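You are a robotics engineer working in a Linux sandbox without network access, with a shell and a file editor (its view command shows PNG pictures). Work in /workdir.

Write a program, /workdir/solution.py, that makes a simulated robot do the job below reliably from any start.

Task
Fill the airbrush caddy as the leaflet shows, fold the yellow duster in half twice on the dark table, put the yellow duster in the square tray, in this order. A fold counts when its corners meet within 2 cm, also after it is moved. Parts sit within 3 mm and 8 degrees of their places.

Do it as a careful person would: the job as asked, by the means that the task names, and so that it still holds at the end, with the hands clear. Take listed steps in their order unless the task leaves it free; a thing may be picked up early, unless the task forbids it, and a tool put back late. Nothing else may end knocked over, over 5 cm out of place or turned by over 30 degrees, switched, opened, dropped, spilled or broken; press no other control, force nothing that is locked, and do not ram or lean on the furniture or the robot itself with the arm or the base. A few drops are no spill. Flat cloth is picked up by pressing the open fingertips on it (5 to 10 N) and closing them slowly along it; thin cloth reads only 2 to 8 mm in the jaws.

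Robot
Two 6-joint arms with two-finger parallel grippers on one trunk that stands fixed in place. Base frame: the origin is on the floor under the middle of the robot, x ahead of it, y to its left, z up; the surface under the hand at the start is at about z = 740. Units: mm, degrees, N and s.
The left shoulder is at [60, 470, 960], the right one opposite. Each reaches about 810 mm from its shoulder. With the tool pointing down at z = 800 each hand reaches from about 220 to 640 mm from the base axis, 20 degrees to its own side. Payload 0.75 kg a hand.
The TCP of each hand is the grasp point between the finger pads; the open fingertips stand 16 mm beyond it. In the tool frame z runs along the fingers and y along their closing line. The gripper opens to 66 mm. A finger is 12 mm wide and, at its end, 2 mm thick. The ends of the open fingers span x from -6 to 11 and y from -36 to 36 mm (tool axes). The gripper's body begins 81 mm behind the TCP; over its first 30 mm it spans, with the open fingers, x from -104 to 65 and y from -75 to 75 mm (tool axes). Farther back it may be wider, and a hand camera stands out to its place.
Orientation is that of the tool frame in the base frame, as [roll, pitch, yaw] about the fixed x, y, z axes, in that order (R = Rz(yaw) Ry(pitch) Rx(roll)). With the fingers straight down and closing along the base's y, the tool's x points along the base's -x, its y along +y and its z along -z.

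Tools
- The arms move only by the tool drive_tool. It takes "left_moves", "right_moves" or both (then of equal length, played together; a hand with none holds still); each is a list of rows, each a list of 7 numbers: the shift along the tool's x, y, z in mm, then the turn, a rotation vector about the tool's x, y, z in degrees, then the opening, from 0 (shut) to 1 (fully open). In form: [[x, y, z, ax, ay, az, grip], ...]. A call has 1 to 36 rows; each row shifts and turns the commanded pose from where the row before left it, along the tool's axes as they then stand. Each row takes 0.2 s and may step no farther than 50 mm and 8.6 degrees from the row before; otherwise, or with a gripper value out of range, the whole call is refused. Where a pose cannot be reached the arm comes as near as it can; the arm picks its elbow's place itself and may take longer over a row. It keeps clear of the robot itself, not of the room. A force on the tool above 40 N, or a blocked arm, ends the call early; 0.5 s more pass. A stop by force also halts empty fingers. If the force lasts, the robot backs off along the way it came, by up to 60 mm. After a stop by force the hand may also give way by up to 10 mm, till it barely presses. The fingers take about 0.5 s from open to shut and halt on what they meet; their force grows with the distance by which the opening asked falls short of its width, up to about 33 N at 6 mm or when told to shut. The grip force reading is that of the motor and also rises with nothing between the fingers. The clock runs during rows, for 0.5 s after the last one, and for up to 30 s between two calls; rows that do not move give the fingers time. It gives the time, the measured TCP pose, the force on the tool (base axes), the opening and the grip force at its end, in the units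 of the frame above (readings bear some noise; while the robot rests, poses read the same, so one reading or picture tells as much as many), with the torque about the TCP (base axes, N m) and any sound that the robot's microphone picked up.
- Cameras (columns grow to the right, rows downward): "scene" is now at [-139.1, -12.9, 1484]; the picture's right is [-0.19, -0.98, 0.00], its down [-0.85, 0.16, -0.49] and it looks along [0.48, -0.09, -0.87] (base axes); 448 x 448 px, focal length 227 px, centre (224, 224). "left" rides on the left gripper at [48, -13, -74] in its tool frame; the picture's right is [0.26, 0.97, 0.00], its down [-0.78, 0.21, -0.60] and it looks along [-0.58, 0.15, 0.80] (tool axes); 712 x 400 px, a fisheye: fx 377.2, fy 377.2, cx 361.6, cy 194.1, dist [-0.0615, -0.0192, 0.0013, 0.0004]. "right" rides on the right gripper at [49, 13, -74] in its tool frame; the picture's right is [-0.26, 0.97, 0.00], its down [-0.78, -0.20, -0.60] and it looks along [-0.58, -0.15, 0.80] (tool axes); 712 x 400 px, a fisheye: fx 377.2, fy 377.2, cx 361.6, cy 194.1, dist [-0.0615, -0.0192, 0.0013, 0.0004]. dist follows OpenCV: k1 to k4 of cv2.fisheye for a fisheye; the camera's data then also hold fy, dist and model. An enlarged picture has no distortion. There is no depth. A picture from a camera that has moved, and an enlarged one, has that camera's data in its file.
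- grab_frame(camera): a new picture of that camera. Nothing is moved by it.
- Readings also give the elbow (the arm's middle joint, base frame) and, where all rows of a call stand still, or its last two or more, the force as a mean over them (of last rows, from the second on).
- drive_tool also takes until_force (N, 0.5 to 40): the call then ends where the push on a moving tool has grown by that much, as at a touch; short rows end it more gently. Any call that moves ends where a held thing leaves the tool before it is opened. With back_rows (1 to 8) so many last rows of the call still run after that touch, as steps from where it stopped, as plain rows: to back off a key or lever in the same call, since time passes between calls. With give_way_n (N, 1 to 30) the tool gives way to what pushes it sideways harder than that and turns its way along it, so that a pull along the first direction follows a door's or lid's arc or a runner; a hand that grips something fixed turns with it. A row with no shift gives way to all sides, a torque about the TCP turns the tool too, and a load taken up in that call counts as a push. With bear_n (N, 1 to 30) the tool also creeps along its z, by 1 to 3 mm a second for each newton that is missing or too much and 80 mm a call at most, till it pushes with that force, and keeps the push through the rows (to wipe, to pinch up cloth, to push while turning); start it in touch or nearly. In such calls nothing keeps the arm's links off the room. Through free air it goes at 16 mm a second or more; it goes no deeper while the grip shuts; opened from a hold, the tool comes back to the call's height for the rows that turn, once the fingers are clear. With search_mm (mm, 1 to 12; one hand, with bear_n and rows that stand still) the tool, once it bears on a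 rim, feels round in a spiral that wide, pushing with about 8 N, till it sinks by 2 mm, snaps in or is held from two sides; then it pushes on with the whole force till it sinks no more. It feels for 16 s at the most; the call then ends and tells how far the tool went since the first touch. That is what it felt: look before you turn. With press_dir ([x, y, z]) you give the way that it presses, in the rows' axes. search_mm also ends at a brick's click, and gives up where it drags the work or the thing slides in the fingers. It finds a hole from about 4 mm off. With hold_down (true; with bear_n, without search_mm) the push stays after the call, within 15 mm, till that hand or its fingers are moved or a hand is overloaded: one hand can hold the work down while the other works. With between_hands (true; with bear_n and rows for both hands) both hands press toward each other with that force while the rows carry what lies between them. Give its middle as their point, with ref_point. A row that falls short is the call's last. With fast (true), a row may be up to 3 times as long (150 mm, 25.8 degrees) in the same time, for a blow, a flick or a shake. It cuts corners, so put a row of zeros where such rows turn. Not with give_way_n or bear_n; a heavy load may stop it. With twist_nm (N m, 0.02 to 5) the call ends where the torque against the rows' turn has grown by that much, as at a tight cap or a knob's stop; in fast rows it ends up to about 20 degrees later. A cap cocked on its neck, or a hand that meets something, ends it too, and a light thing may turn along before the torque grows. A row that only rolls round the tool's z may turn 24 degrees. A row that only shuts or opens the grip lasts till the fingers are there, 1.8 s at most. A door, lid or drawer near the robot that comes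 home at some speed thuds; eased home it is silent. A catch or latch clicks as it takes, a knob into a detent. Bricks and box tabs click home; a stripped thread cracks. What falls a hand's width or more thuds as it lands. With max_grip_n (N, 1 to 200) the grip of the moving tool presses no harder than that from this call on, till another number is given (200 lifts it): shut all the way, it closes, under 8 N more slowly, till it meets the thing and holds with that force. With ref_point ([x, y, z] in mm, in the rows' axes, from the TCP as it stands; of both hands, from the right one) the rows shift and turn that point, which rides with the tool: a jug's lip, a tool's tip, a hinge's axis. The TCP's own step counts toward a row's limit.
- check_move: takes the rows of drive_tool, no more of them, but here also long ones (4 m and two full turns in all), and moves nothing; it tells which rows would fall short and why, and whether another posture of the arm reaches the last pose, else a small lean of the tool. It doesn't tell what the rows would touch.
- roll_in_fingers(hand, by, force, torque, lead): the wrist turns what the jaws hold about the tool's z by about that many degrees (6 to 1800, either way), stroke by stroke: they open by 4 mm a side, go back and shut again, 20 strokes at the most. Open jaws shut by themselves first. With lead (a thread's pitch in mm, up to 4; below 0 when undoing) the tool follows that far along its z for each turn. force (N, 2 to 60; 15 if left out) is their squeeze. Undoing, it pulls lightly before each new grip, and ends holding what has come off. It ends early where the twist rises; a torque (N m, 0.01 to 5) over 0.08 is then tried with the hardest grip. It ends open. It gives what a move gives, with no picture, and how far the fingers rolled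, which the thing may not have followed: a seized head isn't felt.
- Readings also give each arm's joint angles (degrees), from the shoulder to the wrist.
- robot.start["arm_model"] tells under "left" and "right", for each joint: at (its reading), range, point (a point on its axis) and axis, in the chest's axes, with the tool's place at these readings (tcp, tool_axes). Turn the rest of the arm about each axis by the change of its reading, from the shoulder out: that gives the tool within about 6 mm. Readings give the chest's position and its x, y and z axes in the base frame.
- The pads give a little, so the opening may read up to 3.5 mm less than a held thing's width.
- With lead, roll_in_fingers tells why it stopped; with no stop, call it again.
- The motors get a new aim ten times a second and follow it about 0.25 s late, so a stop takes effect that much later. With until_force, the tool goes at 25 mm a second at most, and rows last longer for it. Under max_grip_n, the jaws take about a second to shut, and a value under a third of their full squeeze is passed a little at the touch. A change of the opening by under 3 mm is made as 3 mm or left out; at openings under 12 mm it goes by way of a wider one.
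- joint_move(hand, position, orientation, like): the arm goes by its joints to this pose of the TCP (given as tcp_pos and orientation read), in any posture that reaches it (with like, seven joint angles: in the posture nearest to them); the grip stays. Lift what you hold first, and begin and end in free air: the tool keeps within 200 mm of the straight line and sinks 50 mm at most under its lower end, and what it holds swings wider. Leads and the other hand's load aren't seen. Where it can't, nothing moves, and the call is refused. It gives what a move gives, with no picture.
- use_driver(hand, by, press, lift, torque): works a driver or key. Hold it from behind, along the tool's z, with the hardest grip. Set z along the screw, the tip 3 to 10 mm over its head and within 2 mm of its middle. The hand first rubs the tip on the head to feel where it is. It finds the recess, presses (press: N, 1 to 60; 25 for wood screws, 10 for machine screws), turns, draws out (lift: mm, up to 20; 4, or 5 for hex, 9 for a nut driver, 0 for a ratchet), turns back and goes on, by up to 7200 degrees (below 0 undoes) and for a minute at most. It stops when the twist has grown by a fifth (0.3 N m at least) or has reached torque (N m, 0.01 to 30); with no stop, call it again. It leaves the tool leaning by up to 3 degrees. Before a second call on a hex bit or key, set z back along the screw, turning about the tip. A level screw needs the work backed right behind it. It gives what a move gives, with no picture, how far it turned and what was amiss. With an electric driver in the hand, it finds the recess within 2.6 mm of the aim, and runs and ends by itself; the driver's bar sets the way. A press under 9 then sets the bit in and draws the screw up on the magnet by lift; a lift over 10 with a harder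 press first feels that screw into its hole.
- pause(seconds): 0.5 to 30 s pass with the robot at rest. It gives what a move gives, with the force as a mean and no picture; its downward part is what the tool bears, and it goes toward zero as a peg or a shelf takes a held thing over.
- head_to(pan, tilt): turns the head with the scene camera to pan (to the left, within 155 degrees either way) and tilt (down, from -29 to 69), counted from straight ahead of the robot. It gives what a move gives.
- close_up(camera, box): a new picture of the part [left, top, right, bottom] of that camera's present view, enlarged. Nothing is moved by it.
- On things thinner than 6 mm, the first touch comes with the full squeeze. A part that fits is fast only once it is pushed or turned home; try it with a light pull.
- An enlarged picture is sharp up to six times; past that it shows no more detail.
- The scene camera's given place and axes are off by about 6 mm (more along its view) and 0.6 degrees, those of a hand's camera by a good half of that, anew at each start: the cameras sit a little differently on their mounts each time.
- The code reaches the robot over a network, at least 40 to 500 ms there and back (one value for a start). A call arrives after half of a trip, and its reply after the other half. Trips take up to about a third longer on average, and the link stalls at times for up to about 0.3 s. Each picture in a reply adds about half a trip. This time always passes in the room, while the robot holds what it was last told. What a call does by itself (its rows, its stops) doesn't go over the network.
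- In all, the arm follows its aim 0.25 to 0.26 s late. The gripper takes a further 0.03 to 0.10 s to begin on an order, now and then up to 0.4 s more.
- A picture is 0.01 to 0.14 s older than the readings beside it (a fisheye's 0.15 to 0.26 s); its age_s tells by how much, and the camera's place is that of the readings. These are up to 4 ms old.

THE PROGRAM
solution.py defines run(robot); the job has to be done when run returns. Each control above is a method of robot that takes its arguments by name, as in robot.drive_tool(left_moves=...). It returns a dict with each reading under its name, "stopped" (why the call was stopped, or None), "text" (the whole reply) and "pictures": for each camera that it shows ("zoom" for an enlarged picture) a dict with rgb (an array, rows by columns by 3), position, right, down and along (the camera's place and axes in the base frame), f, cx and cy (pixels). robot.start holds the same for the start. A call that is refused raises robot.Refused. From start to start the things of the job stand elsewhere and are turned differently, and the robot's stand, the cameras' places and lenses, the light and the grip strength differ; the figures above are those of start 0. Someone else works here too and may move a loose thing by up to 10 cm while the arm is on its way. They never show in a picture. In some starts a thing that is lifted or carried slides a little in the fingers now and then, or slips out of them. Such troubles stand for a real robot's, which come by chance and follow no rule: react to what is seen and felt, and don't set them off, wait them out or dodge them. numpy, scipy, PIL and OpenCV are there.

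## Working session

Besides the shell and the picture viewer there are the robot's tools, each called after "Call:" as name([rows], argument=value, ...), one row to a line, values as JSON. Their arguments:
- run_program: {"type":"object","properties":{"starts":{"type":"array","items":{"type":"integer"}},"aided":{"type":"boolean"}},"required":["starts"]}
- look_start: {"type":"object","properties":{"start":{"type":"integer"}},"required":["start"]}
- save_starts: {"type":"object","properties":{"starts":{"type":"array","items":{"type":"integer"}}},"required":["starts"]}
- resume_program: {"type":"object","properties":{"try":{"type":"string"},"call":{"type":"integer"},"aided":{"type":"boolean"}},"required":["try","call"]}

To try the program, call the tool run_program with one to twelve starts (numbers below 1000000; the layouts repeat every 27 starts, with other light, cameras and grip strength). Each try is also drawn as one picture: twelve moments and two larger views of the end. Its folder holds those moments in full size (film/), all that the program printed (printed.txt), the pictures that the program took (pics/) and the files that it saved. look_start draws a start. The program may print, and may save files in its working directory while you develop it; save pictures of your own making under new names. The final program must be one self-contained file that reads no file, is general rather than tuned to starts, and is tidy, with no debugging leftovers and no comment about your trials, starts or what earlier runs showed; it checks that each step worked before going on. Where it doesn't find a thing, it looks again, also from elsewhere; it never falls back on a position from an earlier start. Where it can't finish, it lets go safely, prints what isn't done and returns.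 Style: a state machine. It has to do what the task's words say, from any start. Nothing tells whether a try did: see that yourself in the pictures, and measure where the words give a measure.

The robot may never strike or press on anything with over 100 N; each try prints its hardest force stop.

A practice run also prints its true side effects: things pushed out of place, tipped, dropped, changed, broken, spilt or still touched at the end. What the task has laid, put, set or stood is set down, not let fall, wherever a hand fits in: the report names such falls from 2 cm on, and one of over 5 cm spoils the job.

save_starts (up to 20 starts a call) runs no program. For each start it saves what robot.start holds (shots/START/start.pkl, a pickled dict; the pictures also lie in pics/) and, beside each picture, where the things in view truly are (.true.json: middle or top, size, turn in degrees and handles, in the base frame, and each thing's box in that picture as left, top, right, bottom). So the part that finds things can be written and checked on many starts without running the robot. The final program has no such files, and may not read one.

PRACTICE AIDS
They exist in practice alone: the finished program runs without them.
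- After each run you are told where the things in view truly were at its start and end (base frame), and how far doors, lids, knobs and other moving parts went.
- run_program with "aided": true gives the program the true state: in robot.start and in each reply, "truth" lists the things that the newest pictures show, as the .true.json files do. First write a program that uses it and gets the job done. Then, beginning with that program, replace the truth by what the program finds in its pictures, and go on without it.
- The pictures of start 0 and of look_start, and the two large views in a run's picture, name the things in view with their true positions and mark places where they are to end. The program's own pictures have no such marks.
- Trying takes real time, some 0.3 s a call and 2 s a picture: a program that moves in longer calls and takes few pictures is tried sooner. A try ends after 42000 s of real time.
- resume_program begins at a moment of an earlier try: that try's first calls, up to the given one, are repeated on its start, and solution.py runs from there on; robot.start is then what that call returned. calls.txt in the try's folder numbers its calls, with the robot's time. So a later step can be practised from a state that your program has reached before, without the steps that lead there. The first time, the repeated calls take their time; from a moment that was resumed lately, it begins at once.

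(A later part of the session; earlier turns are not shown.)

```bash
cd /workdir; cat dev/drv/c5.py; cat dev/drv/util.py; cat dev/hooks.py; cat dev/build.py
```

```text
def both(job, pinch, tag, hands=True):
    if hands: [handsnap(arm, tag) for arm in pinch.arms]
    snap(job, tag)
def true_corners(job):
    return np.array(truth_things(_last[0])['yellow duster']['own_corners'], float) + job.offset
def pinch_tests(job, tests):
    world, (left, right) = job.world, job.arms
    keep = dict(P); c = true_corners(job)
    for n, t in enumerate(tests):
        far_right, far_left, near_left, near_right = c
        span = (near_right + near_left - far_right - far_left) / 2
        pinch = Pinch(world, {left: -1, right: -1}, unit(span * (1, 1, 0))); line = unit(near_right + far_right - near_left - far_left)
        points = c.mean(0) + np.outer((-1, 1), line) * (130 - P['inset']) + np.outer(t['off'], pinch.ahead)
        P['force'] = t['force']; pinch.approach(points, t['opening'], near=n > 0); pinch.close(0, t['mode'])
        try: pinch.lift(12)
        except Trouble: pass
        at = pinch.points; jaws = [arm.opening for arm in job.arms]; snap(job, 'test'); after = true_corners(job)
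        pinch.undo(t['extra']); snap(job, 'undone'); again = true_corners(job)
        with open('pt.pkl', 'ab') as f: pickle.dump(dict(t, n=n, before=c, after=after, again=again, points=points, at=at, jaws=jaws, ahead=pinch.ahead), f)
        c = again
    P.update(keep)
def lay(job, pinch, ends, hang, drag, spread):
    a = pinch.ahead; ends = ends + unit(ends - ends.mean(0)) * spread / 2
    pinch.go(ends - a * (hang + drag - 20) + Z * (hang - 15), ends - a * drag * .6 + Z * 16, ends + Z * 5, pace=P['pace']); both(job, pinch, 'laid', False)
    pinch.let_go(P['stroke'])
def fold_one(job):
    world, cloth, (left, right) = job.world, job.world.duster, job.arms
    near_right, far_right, far_left, near_left = cloth.corners
    span = (near_right + near_left - far_right - far_left) / 2
    pinch = Pinch(world, {left: -1, right: -1}, unit(span))
    middle = cloth.corners.mean(0)
    line = unit(near_right + far_right - near_left - far_left)
    points = middle + np.outer((-1, 1), line) * (130 - P['inset'])
    hang = norm(span) / 2 - P['opening'] / 2
    pinch.approach(points, P['opening']); pinch.close(); pinch.lift(14); both(job, pinch, 'eased', False)
    ahead = turn(Z * 90) @ pinch.ahead
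    ends = np.array([middle[0] - 12, -62, TABLE_Z]) + (points - middle) @ turn(Z * 90).T
    wide = ends + unit(ends - ends.mean(0)) * P['spread'] / 2
    high = np.array([*points[:, :2].T, np.full(2, TABLE_Z + hang + 28)]).T
    pinch.go(high, wide - ahead * (hang + 35 + P['drag']) + Z * (hang + 28), turned=90); both(job, pinch, 'turned', False)
    lay(job, pinch, ends, hang, P['drag'], P['spread'])
def drape_two(job):
    world, cloth, (left, right) = job.world, job.world.duster, job.arms
    near_right, far_right, far_left, near_left = cloth.corners
    span = (near_right + near_left - far_right - far_left) / 2
    pinch = Pinch(world, {left: 1, right: -1}, unit(span)); middle = cloth.corners.mean(0)
    points = np.array([cloth.edge_near(middle, -pinch.across) + pinch.across * P['inset2'], cloth.edge_near(middle, pinch.across) - pinch.across * P['inset_c']])
    pinch.approach(points, P['opening2']); hang = norm(span) / 2 - P['opening2'] / 2
    if P['seed']:
        parts = []
        for k, arm in enumerate(job.arms):
            p = Pinch(world, {arm: pinch.sides[arm]}, pinch.ahead); p.opening, p.pressed, p.attitudes = pinch.opening, pinch.pressed[k:k + 1], pinch.attitudes[k:k + 1]; parts.append(p)
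        left.move(shifted(left.T, Z * 25), pace=.3)
        parts[1].close(); parts[1].lift(P['seed']); both(job, pinch, 'seeded', False)
        parts[0].close(); parts[0].lift(14)
    else:
        pinch.close(); pinch.lift(14)
    both(job, pinch, 'eased')
    points = points * (1, 1, 0) + Z * TABLE_Z; ends = points + pinch.ahead * (hang - 10)
    wide = ends + unit(ends - ends.mean(0)) * P['spread2'] / 2
    pinch.go(points + Z * hang * .7, wide - pinch.ahead * (hang + 35 + P['drag2']) + Z * (hang + 28)); both(job, pinch, 'risen', False)
    lay(job, pinch, ends, hang, P['drag2'], P['spread2'])
def stow(job):
    world, cloth, arm, tray = job.world, job.world.duster, job.arms[1], job.world.tray
    if P['stow'] == 'apex':
        at = cloth.corners[0]; out = unit(at - cloth.corners[2]); gap = 5
        way = max((tray.T[:3, :3] @ unit((x, y, 0)) for x in (1, -1) for y in (1, -1)), key=lambda d: d @ out); reach = 100 - P['opening3']
    else:
        out = unit(cloth.corners[0] + cloth.corners[3] - cloth.corners[1] - cloth.corners[2]); at = cloth.edge_near(cloth.corners.mean(0), out); gap = 8
        way = max((tray.T[:3, :3] @ d for d in (X, -X, Y, -Y)), key=lambda d: d @ (out if P['stow'] == 'hung' else -Y)); reach = 72 - P['opening3'] * .6
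    pinch = Pinch(world, {arm: -1}, out)
    pinch.approach((at + out * (gap - P['opening3'] / 2))[None], P['opening3'], P['tilt3']); both(job, pinch, 'before')
    pinch.close(P['plough3']); pinch.lift(14); both(job, pinch, 'eased')
    end = carry(tray.T, Z * Tray.FLOOR) + way * reach; turned = wrap(bearing(way) - bearing(out)); h = P['carry']
    pinch.go(pinch.points + Z * (h - 14), (end - way * 135 + Z * h)[None], turned=turned); _state['tray'] = 1; both(job, pinch, 'over tray', False)
    pinch.go((end - way * min(h - 10, 100) + Z * min(h - 10, 95))[None], (end + Z * 8)[None], pace=.3); both(job, pinch, 'laid', False)
    pinch.let_go(5)
BASE = dict(opening=38, inset=40, force=2, drag=40, spread=4, pace=.35, opening2=44, inset2=28, inset_c=14, seed=0, drag2=70, spread2=4, stow='apex', opening3=42, tilt3=10, plough3=1, carry=55)
VARIANTS = [dict(opening2=40), dict(opening2=48, stow='mid'), dict(opening2=56, stow='hung', carry=140, inset=30), dict(opening2=40, seed=25, stow='mid', carry=75, spread=10),
            dict(opening2=48, seed=25, carry=75, inset=30), dict(opening2=40, inset2=18, inset_c=20, stow='hung', carry=140, plough3=0, pace=.2), dict(opening2=48, inset2=18, inset_c=24, stow='mid', plough3=0, spread2=10),
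            dict(opening2=40, seed=45, inset2=20, spread=0, opening=40), dict(opening2=44, force=3.5, stow='mid', opening3=50, opening=36), dict(opening2=44, force=1, stow='hung', carry=140, opening3=50, inset=50),
            dict(opening2=36, seed=25, inset_c=20, stow='mid', opening3=36, pace=.55), dict(opening2=62, inset2=22, spread2=10, carry=75, opening3=50, spread=10)]
def run(robot):
    k = int(os.getcwd().split('start')[-1]) // 27
    P.update(BASE); P.update(VARIANTS[k - 1]); note('P', str(VARIANTS[k - 1])); g = np.random.default_rng(k)
    tests = [dict(opening=[32, 36, 40, 44][(k + n) % 4], mode=['steps', 'moving', 'limited', 'fast'][(k // 4 + n * 3 + k * (n > 1)) % 4], force=[1, 2, 3.5][(k + n // 2) % 3], off=g.choice([-7, -3.5, 0, 0, 3.5, 7], 2), extra=[2, 8][k % 2]) for n in range(4)]
    def sequence():
        job = clear_duster(robot); world = job.world; _job[0] = job; wall('cloth')
        world.tray = find_tray(cloth_look(job, 'flat')); save_job(job, 'flat')
        job.offset = (world.duster.corners.mean(0) - np.mean(truth_things(_last[0])['yellow duster']['own_corners'], 0)) * (1, 1, 0)
        quiet(lambda: pinch_tests(job, tests)); cloth_look(job, 'tested'); wall('tested')
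        fold_one(job); cloth_look(job, 'half'); save_job(job, 'half'); wall('half')
        drape_two(job); cloth_look(job, 'quarter'); save_job(job, 'quarter'); wall('quarter')
        stow(job); cloth_look(job, 'stowed'); wall('end')
    quiet(sequence)

def dump(rgb, tag):
    _state['n'] += 1; os.makedirs('ov', exist_ok=True); name = f"{_state['calls']:03d}_{_state['n']:03d}"
    im = rgb[:, :, ::-1].copy(); cv2.putText(im, name + ' ' + tag, (5, 22), 0, .6, (0, 255, 0), 2); cv2.imwrite(f'ov/{name}_c_{tag.replace(" ", "_")}.jpg', im)
def tell(r, tag):
    d = truth_things(r).get('yellow duster')
    if d:
        c = np.array(d['own_corners'])
        note('TRUTH', tag, str(c.astype(int).tolist()), d.get('lies_open'), d.get('top_z'), 'pairs', norm(c[0] - c[3]), norm(c[1] - c[2]), 'all', norm(c[:, None] - c).max())
def handsnap(arm, tag, points=None):
    v = arm.look(frame_at(carry(arm.T, (0, 0, 16)), 55) if points is None else points); dump(v.rgb, tag); return v
def cloth_look(job, tag):
    view = job.look_over(job.world.duster.middle - 100 * Y); tell(_last[0], tag)
    pickle.dump(dict(rgb=view.rgb, f=view.f, centre=view.centre, T=view.T, balance=view.balance), open(f'{tag}.pkl', 'wb'))
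    job.world.duster = d = Cloth(view); note('cloth', d.corners[:, :2].ravel(), d.area, d.whole)
    dump(job.head.glance(frame_at(d.middle, 140)).rgb, tag); return view
_last = [None]; _job = [None]; _call2 = Link.call
def _keep(self, c, **k):
    _last[0] = r = _call2(self, c, **k); return r
Link.call = _keep
def snap(job, tag, half=160):
    dump(job.head.glance(frame_at((job.world.tray.middle if 'tray' in _state else job.world.duster.middle) + 40 * Z - 20 * X, half)).rgb, tag); tell(_last[0], tag)
def wall(tag): note('WALL', tag, time.strftime('%H:%M:%S'))
def clear_duster(robot):
    wall('start'); job = Job(robot); job.survey(); d = job.world.duster
    hull = cv2.convexHull(np.float32(d.outline[:, :2]))
    on = [n for n, p in job.world.parts.items() if cv2.pointPolygonTest(hull, tuple(map(float, p.middle[:2])), True) > -38]
    note('ON', str(on))
    Job.waiting = property(lambda self: [n for n in self.PARTS if n in on and n not in self.placed and self.failures[n] < 4])
    job.run(job.fill); cloth_look(job, 'cleared')
    job.alone(job.arms[0]); calibrate_over_duster(job.world, job.arms[0], 2); job.alone(job.arms[1])
    return job

def quiet(f):
    import traceback
    try: f()
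    except Exception as e: note('CRASH', traceback.format_exc()[-700:])
Job.finish = lambda self: None


# ======================================================== dev hooks
import pickle, time, os
np.set_printoptions(linewidth=200, suppress=True, precision=2)
_LOG = []
_state = {'n': 0, 'calls': 0, 'pics': 0, 't': 0}
def note(*a):
    with open('notes.txt', 'a') as f:
        print(f"[{_state['calls']} {_state['t']:.0f}s]", *[np.round(x, 2) if isinstance(x, (np.ndarray, float, list)) else x for x in a], file=f)
def _overlay(view, thing, T, others, tag):
    im = (255 * (view.rgb[:, :, ::-1] / 255) ** .75).astype('u1').copy()
    for TT, col in ((thing.T, (255, 255, 0)), (T, (255, 0, 255))):
        p, _ = view.outline(thing.at(TT), others)
        for u, v in view.project(carry(TT, p))[::1 if TT is T else 3] - .5: cv2.circle(im, (int(u * 16), int(v * 16)), 18, col, -1, cv2.LINE_AA, 4)
    _state['n'] += 1; os.makedirs('ov', exist_ok=True); name = f"{_state['calls']:03d}_{_state['n']:03d}"
    cv2.putText(im, name + ' ' + tag, (5, 22), 0, .7, (0, 255, 0), 2); cv2.imwrite(f'ov/{name}.jpg', im)
_search = search
def search(thing, view, doubt, others=()):
    f = _search(thing, view, doubt, others)
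    note('  search', thing.name, twist_between(thing.T, f.T), round(f.found, 2), f.count)
    _overlay(view, thing, f.T, others, f'{thing.name} {f.found:.2f}')
    return f
_call = Link.call
def _logged(self, control, **k):
    r = _call(self, control, **k); _state['calls'] += 1; _state['t'] = r.get('time_s', _state['t'])
    if r.get('stopped'): note('STOPPED', r['stopped'])
    if control == 'drive_tool' and ('reach' in r['text'] or 'short' in r['text'] or 'heard' in r['text'] or 'sound' in r['text']): note('TEXT', r['text'][:300].replace('\n', ' '))
    with open('calls.pkl', 'ab') as f: pickle.dump((control, k, dict(r)), f)
    return r
Link.call = _logged
def truth_things(reply):
    t = reply.get('truth') or []
    return {x['name']: x for x in (t['things'] if isinstance(t, dict) else t)}

_find = Finder.find
def _find_logged(self, names):
    t0 = time.process_time(); found = _find(self, names); v = self.view
    _state['n'] += 1; name = f"{_state['calls']:03d}_{_state['n']:03d}"; os.makedirs('ov', exist_ok=True)
    pickle.dump(dict(rgb=v.rgb, f=v.f, centre=v.centre, T=v.T, balance=v.balance, hand=v.hand and (v.hand.shape.half * 2 - 1, v.hand.T), caddy=self.world.caddy.T,
                     parts={n: p.T for n, p in self.world.parts.items()}, names=names), open(f'ov/{name}.pkl', 'wb'))
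    im = (255 * (v.rgb[:, :, ::-1] / 255) ** .75).astype('u1').copy()
    for t in found.values():
        for u, w in v.project(carry(t.T, v.outline(t)[0])) - .5: cv2.circle(im, (int(u * 16), int(w * 16)), 14, (255, 0, 255), -1, cv2.LINE_AA, 4)
        rival = max([m for m, o in self.all if o.name == t.name and (norm(o.middle - t.middle) > 8 or angle(o.T[:3, 2], t.T[:3, 2]) > 30)] + [0])
        if len(names) < 3 or not t.plain or t.merit < .9 or rival > t.merit - .1:
            note('  found', t.name, t.middle, t.T[:3, 2], round(t.merit, 2), np.array(t.why), 'rival', round(rival, 2))
    cv2.putText(im, name + ' find', (5, 22), 0, .7, (0, 255, 0), 2); cv2.imwrite(f'ov/{name}.jpg', im)
    note('FIND', len(found), 'of', len(names), str([n for n in names if n not in found]), round(time.process_time() - t0), 's')
    return found
Finder.find = _find_logged
def _freeze(o):
    for k in ('AIRBRUSH', 'CADDY', 'BOARD', 'TRAY'):
        if o is globals()[k]: return ('@', k)
    for k in KIT:
        if o is KIT[k][0]: return ('@kit', k)
    if isinstance(o, (Link, Planner)): return ('@' + type(o).__name__,)
    if globals().get(type(o).__name__) is type(o) and hasattr(o, '__dict__') and not isinstance(o, dict): return ('@obj', type(o).__name__, _freeze(o.__dict__))
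    if type(o) is dict: return {k: _freeze(v) for k, v in o.items()}
    if type(o) is list: return [_freeze(v) for v in o]
    return o
def _thaw(o, link):
    if type(o) is tuple and o and isinstance(o[0], str) and o[0][0] == '@':
        if o[0] == '@': return globals()[o[1]]
        if o[0] == '@kit': return KIT[o[1]][0]
        if o[0] == '@Link': return link
        if o[0] == '@Planner': return None
        x = object.__new__(globals()[o[1]]); x.__dict__.update(_thaw(o[2], link)); return x
    if type(o) is dict: return {k: _thaw(v, link) for k, v in o.items()}
    if type(o) is list: return [_thaw(v, link) for v in o]
    return o
def save_job(job, tag):
    os.makedirs('jobs', exist_ok=True); pickle.dump((_freeze(job), dict(_state)), open(f"jobs/{_state['calls']}.pkl", 'wb')); note('STATE', tag)
def load_job(robot, path):
    frozen, state = pickle.load(open(path, 'rb')); link = Link(robot); job = _thaw(frozen, link); _state.update(state)
    job.world.__dict__.pop('floors', 0); job.world.set_caddy(job.world.caddy.T); job.planner = Planner(job.world, job.arms); return job
import glob,sys,re
src=''.join(open(f).read() for f in sorted(glob.glob('/workdir/src/*.py')))
if len(sys.argv)>1:
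    src+=open('/workdir/dev/hooks.py').read()+''.join(open(f'/workdir/dev/drv/{a}.py').read() for a in sys.argv[1:])
else:
    src=''.join(l for l in src.splitlines(True) if not l.rstrip().endswith('# dev'))
compile(src,'solution.py','exec'); open('/workdir/solution.py','w').write(src); print(len(src.splitlines()),'lines')
```

```bash
cd /workdir; cat src/40_arm.py; cat src/80_job.py
```

```text
# -------------------------------------------------------------------- arms

class Trouble(Exception):
    """A step did not work as planned."""


class Link:
    """The robot's controls and its newest readings."""

    def __init__(self, robot):
        self.robot, self.readings = robot, robot.start

    def call(self, control, **arguments):
        try:
            reply = getattr(self.robot, control)(**arguments)
        except self.robot.Refused as refusal:
            raise Trouble(f'{control} was refused: {refusal}') from refusal
        if 'left_tcp_pos' in reply:
            self.readings = reply
        return reply


def hinge(axis, degrees):
    """Rotations about one base axis, for any array of angles."""
    cross = np.cross(np.eye(3), axis)
    radians = np.asarray(degrees)[..., None, None] * RAD
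    return np.eye(3) + np.sin(radians) * cross + (1 - np.cos(radians)) * cross @ cross


class Chain:
    """An arm's kinematics as its motors read them. Works on stacks of poses and of joint angles."""
    UPPER_ARM, FOREARM, HAND = np.array([59.55, 0, 300]), 300.0, 199.74

    def __init__(self, side):
        self.side, self.shoulder = side, np.array([60, 470 * side, 960.0])

    def forward(self, q):
        q = np.moveaxis(q, -1, 0)
        upper = hinge(Z, -self.side * q[0]) @ hinge(Y, q[1])
        fore = upper @ hinge(Y, q[2])
        tool = fore @ hinge(Z, -self.side * q[3]) @ hinge(Y, q[4]) @ hinge(Z, -self.side * q[5])
        T = np.tile(np.eye(4), q.shape[1:] + (1, 1))
        T[..., :3, :3] = tool
        T[..., :3, 3] = self.shoulder + upper @ self.UPPER_ARM + fore[..., 2] * self.FOREARM + tool[..., 2] * self.HAND
        return T

    def joints(self, T):
        """Joint angles with the elbow up; the elbow is straight where the pose is out of reach."""
        x, y, z = np.moveaxis(T[..., :3, 3] - T[..., :3, 2] * self.HAND - self.shoulder, -1, 0)
        upper, crook = norm(self.UPPER_ARM), np.arctan2(self.UPPER_ARM[0], self.UPPER_ARM[2])
        cosine = (x * x + y * y + z * z - upper ** 2 - self.FOREARM ** 2) / (2 * upper * self.FOREARM)
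        bend = np.arccos(np.clip(cosine, -1, 1))
        lift = np.arctan2(np.hypot(x, y), z) - np.arctan2(self.FOREARM * np.sin(bend), upper + self.FOREARM * np.cos(bend))
        swivel = np.arctan2(y, x)
        wrist = hinge(Y, -(lift + bend) / RAD) @ hinge(Z, -swivel / RAD) @ T[..., :3, :3]
        return np.stack([-self.side * swivel, lift - crook, bend + crook,
                         -self.side * np.arctan2(wrist[..., 1, 2], wrist[..., 0, 2]),
                         np.arccos(np.clip(wrist[..., 2, 2], -1, 1)),
                         -self.side * np.arctan2(wrist[..., 2, 1], -wrist[..., 2, 0])], -1) / RAD


class Calibration:
    """A Kalman filter for how the true hand and its camera lie off the readings."""
    OFFSET, SAG, BASE, MOUNT, LOCAL = slice(0, 6), slice(6, 12), slice(12, 18), slice(18, 24), slice(24, 30)
    LOCAL_DOUBT = spread(1.5, 0.3)

    def __init__(self, chain, mount):
        self.chain, self.mount, self.state = chain, mount, np.zeros(30)
        self.doubt = block_diag(np.eye(6) * 2.0 ** 2, np.eye(6) * 0.6 ** 2, spread([7, 7, 3], [0.25, 0.25, 0.7]),
                                spread([2.2, 2.2, 5.5], 0.35, mount[:3, :3]), self.LOCAL_DOUBT)

    def bend(self, q, state):
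        """What the true joint angles have over the read ones: offsets, and sag under the arm's weight."""
        _, upper, elbow, roll, pitch, _ = np.moveaxis(q * RAD, -1, 0)
        fore = upper + elbow
        loads = [0 * fore, 0.6 * (np.sin(upper + 0.2) + np.sin(fore)), np.sin(fore),
                 np.sin(fore) * np.sin(roll) * np.sin(pitch),
                 np.cos(fore) * np.sin(pitch) + np.sin(fore) * np.cos(roll) * np.cos(pitch), 0 * fore]
        return state[self.OFFSET] + state[self.SAG] * np.stack(loads, -1)

    def base(self, state):
        shoulder = pose(position=self.chain.shoulder)
        return twisted(shoulder, state[self.BASE]) @ inverse(shoulder)

    def tool(self, q, state=None):
        state = self.state if state is None else state
        return twisted(self.base(state) @ self.chain.forward(q + self.bend(q, state)), state[self.LOCAL])

    def joints(self, T):
        true = self.chain.joints(inverse(self.base(self.state)) @ twisted(T, -self.state[self.LOCAL]))
        return true - self.bend(true - self.bend(true, self.state), self.state)

    def camera(self, q, state=None):
        state = self.state if state is None else state
        return self.tool(q, state) @ twisted(self.mount, state[self.MOUNT])

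    def sensitivity(self, apparent):
        """How the state changes `apparent(state)`, a pose."""
        now = apparent(self.state)
        return np.array([twist_between(now, apparent(self.state + 0.01 * e)) / 0.01 for e in np.eye(30)]).T

    def learn(self, H, doubt, twist, information):
        """Take in that a thing, expected with covariance `doubt`, was seen off by `twist`."""
        weight = np.linalg.inv(doubt)
        gain = self.doubt @ H.T @ weight
        self.state = self.state - gain @ twist
        self.doubt = self.doubt - gain @ (doubt - np.linalg.inv(weight + information)) @ gain.T

    def wander(self, travel):
        """The error that the joint model leaves changes as the arm moves."""
        keep = np.ones(30)
        keep[self.LOCAL] = np.exp(-travel / 400 - 0.002)
        self.state, self.doubt = self.state * keep, self.doubt * np.outer(keep, keep)
        self.doubt[self.LOCAL, self.LOCAL] += self.LOCAL_DOUBT * (1 - keep[-1] ** 2)


def eased(count):
    t = np.arange(1, count + 1) / count
    return t * t * (3 - 2 * t)


def row_count(A, B, pace):
    """How many rows an eased move takes at a share of the top speed."""
    twist = twist_between(A, B)
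    return int(np.ceil(1 + 1.5 * max(norm(twist[:3]) / 45, norm(twist[3:]) / 8) / pace))


def straight(A, B, pace=0.6, count=None):
    twist = twist_between(A, B)
    return np.array([twisted(A, twist * t) for t in eased(count or row_count(A, B, pace))])


class Arm:
    """One arm. Poses are true tool poses in the world; routes are lists of read joint angles."""
    LOWEST = np.array([-150, -90, 19, -160, 8, -172])
    HIGHEST = np.array([150, 68.5, 165, 160, 122, 172])
    STIFFNESS = np.array([1.4, 1.4, 1.4, 1.4, 1.4, 1.4])     # N m per degree
    WIDEST, LEAST_STEP = 66.0, 0.025

    def __init__(self, link, name):
        self.link, self.name, self.side = link, name, 1 if name == 'left' else -1
        self.chain = Chain(self.side)
        self.lens = link.robot.start['pictures'][name]
        self.calibration = Calibration(self.chain, inverse(self.read_pose()) @ camera_pose(self.lens))
        self.calibrated, self.last_look = False, self.q
        # Friction: what each joint reads over its command after moving down (row 0) or up (row 1).
        self.lag = np.array([[0.3, 1.8, 1.1, 0.25, 0.15, 0.35], [-0.3, 0.2, 0.1, -0.25, -0.15, -0.35]])
        self.aim, self.aim_known = self.chain.forward(self.q - self.lag.mean(0)), False
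        self.grip, self.held, self.parked = 1.0, None, False
        self.tones = np.float32([5.25, -0.04, 0])

    def read(self, key):
        return self.link.readings[f'{self.name}_{key}']

    def read_pose(self):
        return pose(Rotation.from_euler('xyz', self.read('orientation'), degrees=True).as_matrix(), self.read('tcp_pos'))

    @property
    def q(self):
        coarse = np.delete(np.array(self.read('joint angles'), float), 2)
        fine = self.chain.joints(self.read_pose())
        return fine if abs(fine - coarse).max() < 2 else coarse

    @property
    def T(self):
        return self.calibration.tool(self.q)

    def uncertainty(self, T):
        """The standard deviation of the tool's place at a pose, in mm."""
        q = self.calibration.joints(T)
        H = self.calibration.sensitivity(lambda state: self.calibration.tool(q, state))[:3]
        return np.sqrt(np.linalg.eigvalsh(H @ self.calibration.doubt @ H.T)[-1])

    @property
    def opening(self):
        return self.read('opening')

    def margin(self, q):
        """Degrees to the nearest limit of each joint."""
        return np.minimum(q - self.LOWEST, self.HIGHEST - q)

    def route(self, poses):
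        q = self.calibration.joints(poses)
        if self.margin(q).min() < -1.4 or abs(np.diff(np.vstack([self.q, q]), axis=0)).max() > 60:
            raise Trouble('a pose is out of reach')
        return q

    def aims(self, route):
        """Commanded poses that lead the joints along a route in spite of their friction."""
        lag, before, out = self.q - self.chain.joints(self.aim), self.q, []
        for q in route:
            moving = abs(q - before) > self.LEAST_STEP
            lag = np.where(moving, self.lag[(q > before) * 1, np.arange(6)], lag)
            before = np.where(moving, q, before)
            out.append(self.chain.forward(before - lag))
        return out

    def learn_lag(self, before, route):
        """Update the friction estimate from where a free move ended."""
        lag = self.q - self.chain.joints(self.aim)
        steps = np.diff(np.vstack([before, route]), axis=0)
        for joint, asked in enumerate(steps.T):
            tail = np.cumsum(asked[::-1])
            if abs(tail).max() > self.LEAST_STEP:
                up = int(tail[np.argmax(abs(tail) > self.LEAST_STEP)] > 0)
                change = lag[joint] - self.lag[up, joint]
                self.lag[up, joint] += 0.6 * change
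                self.lag[1 - up, joint] += 0.3 * change * (len(route) > 8)
        middle, half = self.lag.mean(0), np.maximum((self.lag[0] - self.lag[1]) / 2, 0.02)
        self.lag = middle + np.outer((1, -1), half)

    def follow(self, route, opening=None, free=True, **options):
        return drive({self: route}, opening, free, **options)

    def move(self, T, opening=None, pace=0.6, free=True, **options):
        """Go straight to a pose."""
        return self.follow(self.route(straight(self.T, T, pace)), opening, free, **options)

    def miss(self, T, point):
        """How far a point of the tool is from where the pose T would put it."""
        return carry(T, point) - carry(self.T, point)

    def settle(self, T, point=(0, 0, 10), within=0.6, tries=3):
        """Correct the pose until a point of the tool is in its place; the wrist, which sticks, is left alone."""
        if norm(twist_between(self.T, T)[3:]) > 1.5:
            self.move(T, pace=0.3)
        for _ in range(tries):
            q, miss = self.q, self.miss(T, point)
            if norm(miss * (1, 1, 0.5)) < within:
                break
            now = carry(self.T, point)
            J = np.array([carry(self.calibration.tool(q + step), point) - now for step in np.eye(6)[:3]]).T
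            step = np.r_[np.linalg.solve(J.T @ J + 0.3 * np.eye(3), J.T @ miss), 0, 0, 0]
            self.follow(q + step * np.array([[0.5], [1]]))

    def jump(self, q):
        """Go by joint_move, which also tells the commanded pose anew."""
        aim = self.chain.forward(q - self.lag.mean(0))
        reply = self.link.call('joint_move', hand=self.name, position=aim[:3, 3].tolist(),
                               orientation=Rotation.from_matrix(aim[:3, :3]).as_euler('xyz', degrees=True).tolist(),
                               like=np.insert(q, 2, 0).tolist())
        self.aim, self.aim_known = aim, not reply['stopped']

    def bear(self, force, direction=-Z, rows=3, **options):
        """Stand still and push along a direction with a force."""
        return self.follow([self.q] * rows, free=False, expect_stop=True, bear_n=force,
                           press_dir=(direction @ self.T[:3, :3]).tolist(), **options)

    def spring(self, force, T):
        """How far the soft joints must be asked beyond a pose to push with a force on what the tool touches there."""
        q = self.calibration.joints(T)
        reach = np.array([self.calibration.tool(q + step)[:3, 3] - T[:3, 3] for step in np.eye(6)]) / RAD / 1000
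        return reach @ force / self.STIFFNESS

    def check_hold(self, width):
        if self.opening < width - 6:
            name, self.held = self.held.name, None
            raise Trouble(f'the {name} has slipped from the fingers')

    def set_opening(self, opening, **options):
        self.follow([self.q], opening, False, **options)

    def look(self, points):
        """An enlarged picture of the hand camera that holds the points."""
        self.calibration.wander(abs(self.q - self.last_look) @ (8, 8, 6, 4, 4, 2))
        self.last_look = self.q
        T, lens = self.calibration.camera(self.q), self.lens
        local = carry(inverse(T), points)
        off_axis = np.minimum(np.arctan2(norm(local[:, :2]), local[:, 2]), 1.0)
        radius = off_axis * (1 + np.polyval([*lens['dist'][::-1], 0], off_axis ** 2))
        uv = unit(local[:, :2]) * radius[:, None] * lens['f'] + (lens['cx'], lens['cy'])
        size = np.array(lens['rgb'].shape[1::-1])
        half = np.minimum(np.clip(np.ptp(uv, axis=0).max() / 2 + 6, 65, 260), size / 2)
        centre = np.clip((uv.min(0) + uv.max(0)) / 2, half, size - half)
        box = np.r_[centre - half, centre + half].astype(int).tolist()
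        picture = self.link.call('close_up', camera=self.name, box=box)['pictures']['zoom']
        view = View(picture['rgb'], picture['f'], (picture['cx'], picture['cy']), T,
                    Thing('fingers', Fingers(self.opening), self.T))
        balance(view, self.tones)
        return view

    def observe(self, view, thing, others=(), least=0.5):
        """Find a thing near its expected pose, and learn about the arm from it. Gives the thing as seen, or None."""
        calibration, q = self.calibration, self.q
        seen_from_camera = inverse(view.T) @ thing.T
        H = calibration.sensitivity(lambda state: calibration.camera(q, state) @ seen_from_camera)
        doubt = H @ calibration.doubt @ H.T + thing.doubt
        found = search(thing, view, doubt, others)
        if found.found < least or found.count < 20:
            return None
        if surprise(thing.T, found.T, doubt) < 45:
            calibration.learn(H, doubt, twist_between(thing.T, found.T), found.information / 4)
        correction = calibration.camera(q) @ inverse(view.T)
        view.T, view.hand = calibration.camera(q), view.hand.at(self.T)
        seen = thing.at(correction @ found.T)
        seen.doubt = np.linalg.inv(np.linalg.inv(thing.doubt) + found.information / 20) + spread(0.7, 0.7)
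        return seen

    def find_fingertips(self):
        """Learn where the hand camera sits from the fingertips in its picture."""
        calibration, tips = self.calibration, Thing('fingertips', Fingertips(self.opening), np.eye(4))
        view = self.look(carry(self.T, [(x, y, 16) for x in (-25, 20) for y in (-55, 55)]))
        view.T, view.hand = twisted(calibration.mount, calibration.state[calibration.MOUNT]), None
        H = calibration.sensitivity(lambda state: twisted(calibration.mount, state[calibration.MOUNT]) @ inverse(view.T))
        doubt = H @ calibration.doubt @ H.T + spread(0.15, 0.2)
        found = search(tips, view, doubt)
        if found.found > 0.6:
            calibration.learn(H, doubt, twist_between(tips.T, found.T), found.information / 4)
        return found.found > 0.6


def drive(routes, opening=None, free=True, expect_stop=False, tremble=0, **options):
    """Play routes of equal length for one or both arms. `opening` is one width or one for each row."""
    arms = list(routes)
    link, before = arms[0].link, [arm.q for arm in arms]
    aims = [arm.aims(routes[arm]) for arm in arms]
    rows = [[] for _ in arms]
    for index, goals in enumerate(zip(*aims)):
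        twists = [twist_between(arm.aim, goal) for arm, goal in zip(arms, goals)]
        pieces = int(max(max(norm(twist[:3]) / 49, norm(twist[3:]) / 8.5) for twist in twists)) + 1
        for arm, twist, moves in zip(arms, twists, rows):
            if opening is not None:
                arm.grip = float(np.clip(np.broadcast_to(opening, len(aims[0]))[index] / arm.WIDEST, 0, 1))
            for _ in range(pieces):
                moves.append([*(twist[:3] @ arm.aim[:3, :3] / pieces), *(twist[3:] @ arm.aim[:3, :3] / pieces), arm.grip])
                arm.aim = twisted(arm.aim, twist / pieces)
    for arm, moves in zip(arms, rows):
        moves.append([0, 0, 0, 0, 0, 0, arm.grip])
        arm.parked = False
        for index, row in enumerate(moves[:len(moves) // 2 * 2]):
            row[0] += tremble * (-1) ** index
    calls = np.array_split(np.array(rows), (len(rows[0]) + 35) // 36, axis=1)
    for call in calls:
        try:
            stopped = link.call('drive_tool', **options,
                                **{f'{arm.name}_moves': moves.tolist() for arm, moves in zip(arms, call)})['stopped']
        except Trouble as refusal:
            stopped = str(refusal)
        if stopped or 'bear_n' in options:
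            for arm in arms:
                arm.aim, arm.aim_known = arm.chain.forward(arm.q - arm.lag.mean(0)), False
        if stopped:
            if expect_stop:
                return stopped
            raise Trouble(f'the move was stopped: {stopped}')
    if free:
        for arm, q in zip(arms, before):
            arm.learn_lag(q, routes[arm])
    return None


# ----------------------------------------------------------------- the job

class Job:
    """The state machine. Each state is a method that gives the next state."""
    PARTS = ['airbrush', *KIT]
    WORK_AREA = [np.array([500, y, BOARD_Z]) for y in (130, -250, 480)]

    def __init__(self, robot):
        self.link = Link(robot)
        self.head, self.arms = Head(self.link), [Arm(self.link, name) for name in ('left', 'right')]
        self.world = self.planner = self.view = None
        self.placed, self.failures, self.undone = [], Counter(), []

    def run(self, state):
        while state is not None:
            save_job(self, state.__name__)  # dev
            try:
                state = state()
            except Trouble as trouble:
                note('TROUBLE', state.__name__, trouble)  # dev
                state = self.after(trouble, state)
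        if self.undone:
            print('Not done:', '; '.join(self.undone))

    @property
    def waiting(self):
        """The parts that still have to go in, in the leaflet's order."""
        return [name for name in self.PARTS if name not in self.placed and self.failures[name] < 7]

    def after(self, trouble, state):
        """Count a failure and choose the state that recovers from it."""
        if state == self.fill and self.waiting:
            self.failures[self.waiting[0]] += 1
            return self.free_hands
        self.failures[state.__name__] += 1
        if self.failures[state.__name__] < 4:
            return self.free_hands
        self.undone.append(str(trouble))
        return None

    def alone(self, arm):
        """Get one arm ready to work, with the other out of its way."""
        for other in self.arms:
            if other is not arm:
                park(self.world, other)
        if not arm.calibrated:
            calibrate(self.world, arm)
            if arm.side < 0 and self.world.duster is not None:
                calibrate_over_duster(self.world, arm, 2)
        return arm

    def look_over(self, target):
        """A view of the scene camera with both hands out of it."""
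        for arm in self.arms:
            park(self.world, arm)
        view = self.head.survey(target)
        balance(view, self.head.tones)
        return view

    def locate_caddy(self):
        for target in self.WORK_AREA:
            view = self.look_over(target)
            try:
                if self.world is not None and self.head.confirms(view, self.world):
                    return view
                caddy = self.head.level(view, find_caddy(view))
            except Trouble:
                continue
            if self.world is None:
                self.world = World(caddy)
                self.planner = Planner(self.world, self.arms)
            self.world.set_caddy(caddy)
            for name in self.placed:
                self.world.parts[name] = self.world.parts[name].at(self.world.place(name))
            reference = board_tones(view, self.world)
            self.head.tones = view.balance = self.head.tones if reference is None else reference
            return view
        raise Trouble('the caddy is not found')

    def survey(self):
        """Find the caddy, the duster and every part that is not yet in its place."""
        view = self.locate_caddy()
        world = self.world
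        try:
            world.duster = Cloth(view)
        except Trouble:
            world.duster = None
        loose = [name for name in self.PARTS if name not in self.placed]
        world.parts = {name: world.parts[name] for name in self.placed}
        for name in loose:
            part = Thing(name, shape_of(name), world.place(name))
            if self.failures[name] and merit_of(view, part, world.others() + [world.caddy]) > 0.85:
                world.parts[name] = part
        world.parts.update(Finder(view, world).find([name for name in loose if name not in world.parts]))
        return self.fill if all(name in world.parts for name in self.waiting) else self.seek

    def seek(self):
        """Look for missing parts to both sides, then from above with a hand camera."""
        world = self.world
        spots = carry(world.caddy.T, [(x, y, 0) for y in (0, 190, -190, -380) for x in (-190, -20)])
        for index, target in enumerate(self.WORK_AREA[1:] + list(spots)):
            missing = [name for name in self.waiting if name not in world.parts]
            if not missing:
                break
            if index < 2:
                view = self.look_over(target)
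            else:
                arm = self.alone(self.arms[int(target[1] < -100)])
                hover(world, arm, target, 300)
                view = arm.look(frame_at(target, 130))
            world.parts.update(Finder(view, world).find(missing))
        return self.fill

    def fill(self):
        """Take the next part one move nearer to its place."""
        if not self.waiting:
            return self.finish
        name, world = self.waiting[0], self.world
        if name not in world.parts:
            raise Trouble(f'the {name} is not found')
        if not world.parts[name].plain:
            examine(world, self.alone(self.arms[int(world.parts[name].middle[1] < -120)]), name)
        move = self.planner.next_move(world.parts[name], self.failures[name])
        note('PLAN', name, move.arm.name, move.final, move.cost, move.width, move.pick[:3, 2], move.goal[:3, 3], move.arm.calibration.joints(move.pick), move.arm.calibration.joints(move.place))  # dev
        self.alone(move.arm)
        Handler(world, move).run()
        self.failures[name] += 0.5
        off, turned = world.error(world.parts[name])
        note('RESULT', name, round(off, 1), round(turned, 1))  # dev
        if off < 2.7 and turned < 6:
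            world.parts[name] = world.parts[name].at(world.place(name))
            self.placed.append(name)
        return self.fill

    def free_hands(self):
        """Put down what a hand still holds and draw it back."""
        for arm in self.arms:
            if arm.held is not None and arm.opening > 5:
                Handler(self.world, self.planner.aside(arm)).put()
            arm.held = None
            if not arm.parked and self.world is not None:
                withdraw(self.world, arm)
        return self.survey

    def finish(self):
        for arm in self.arms:
            park(self.world, arm)
        self.undone += [f'the {name} is not in the caddy' for name in self.PARTS if name not in self.placed]
        return None


def run(robot):
    job = Job(robot)
    job.run(job.survey)
```

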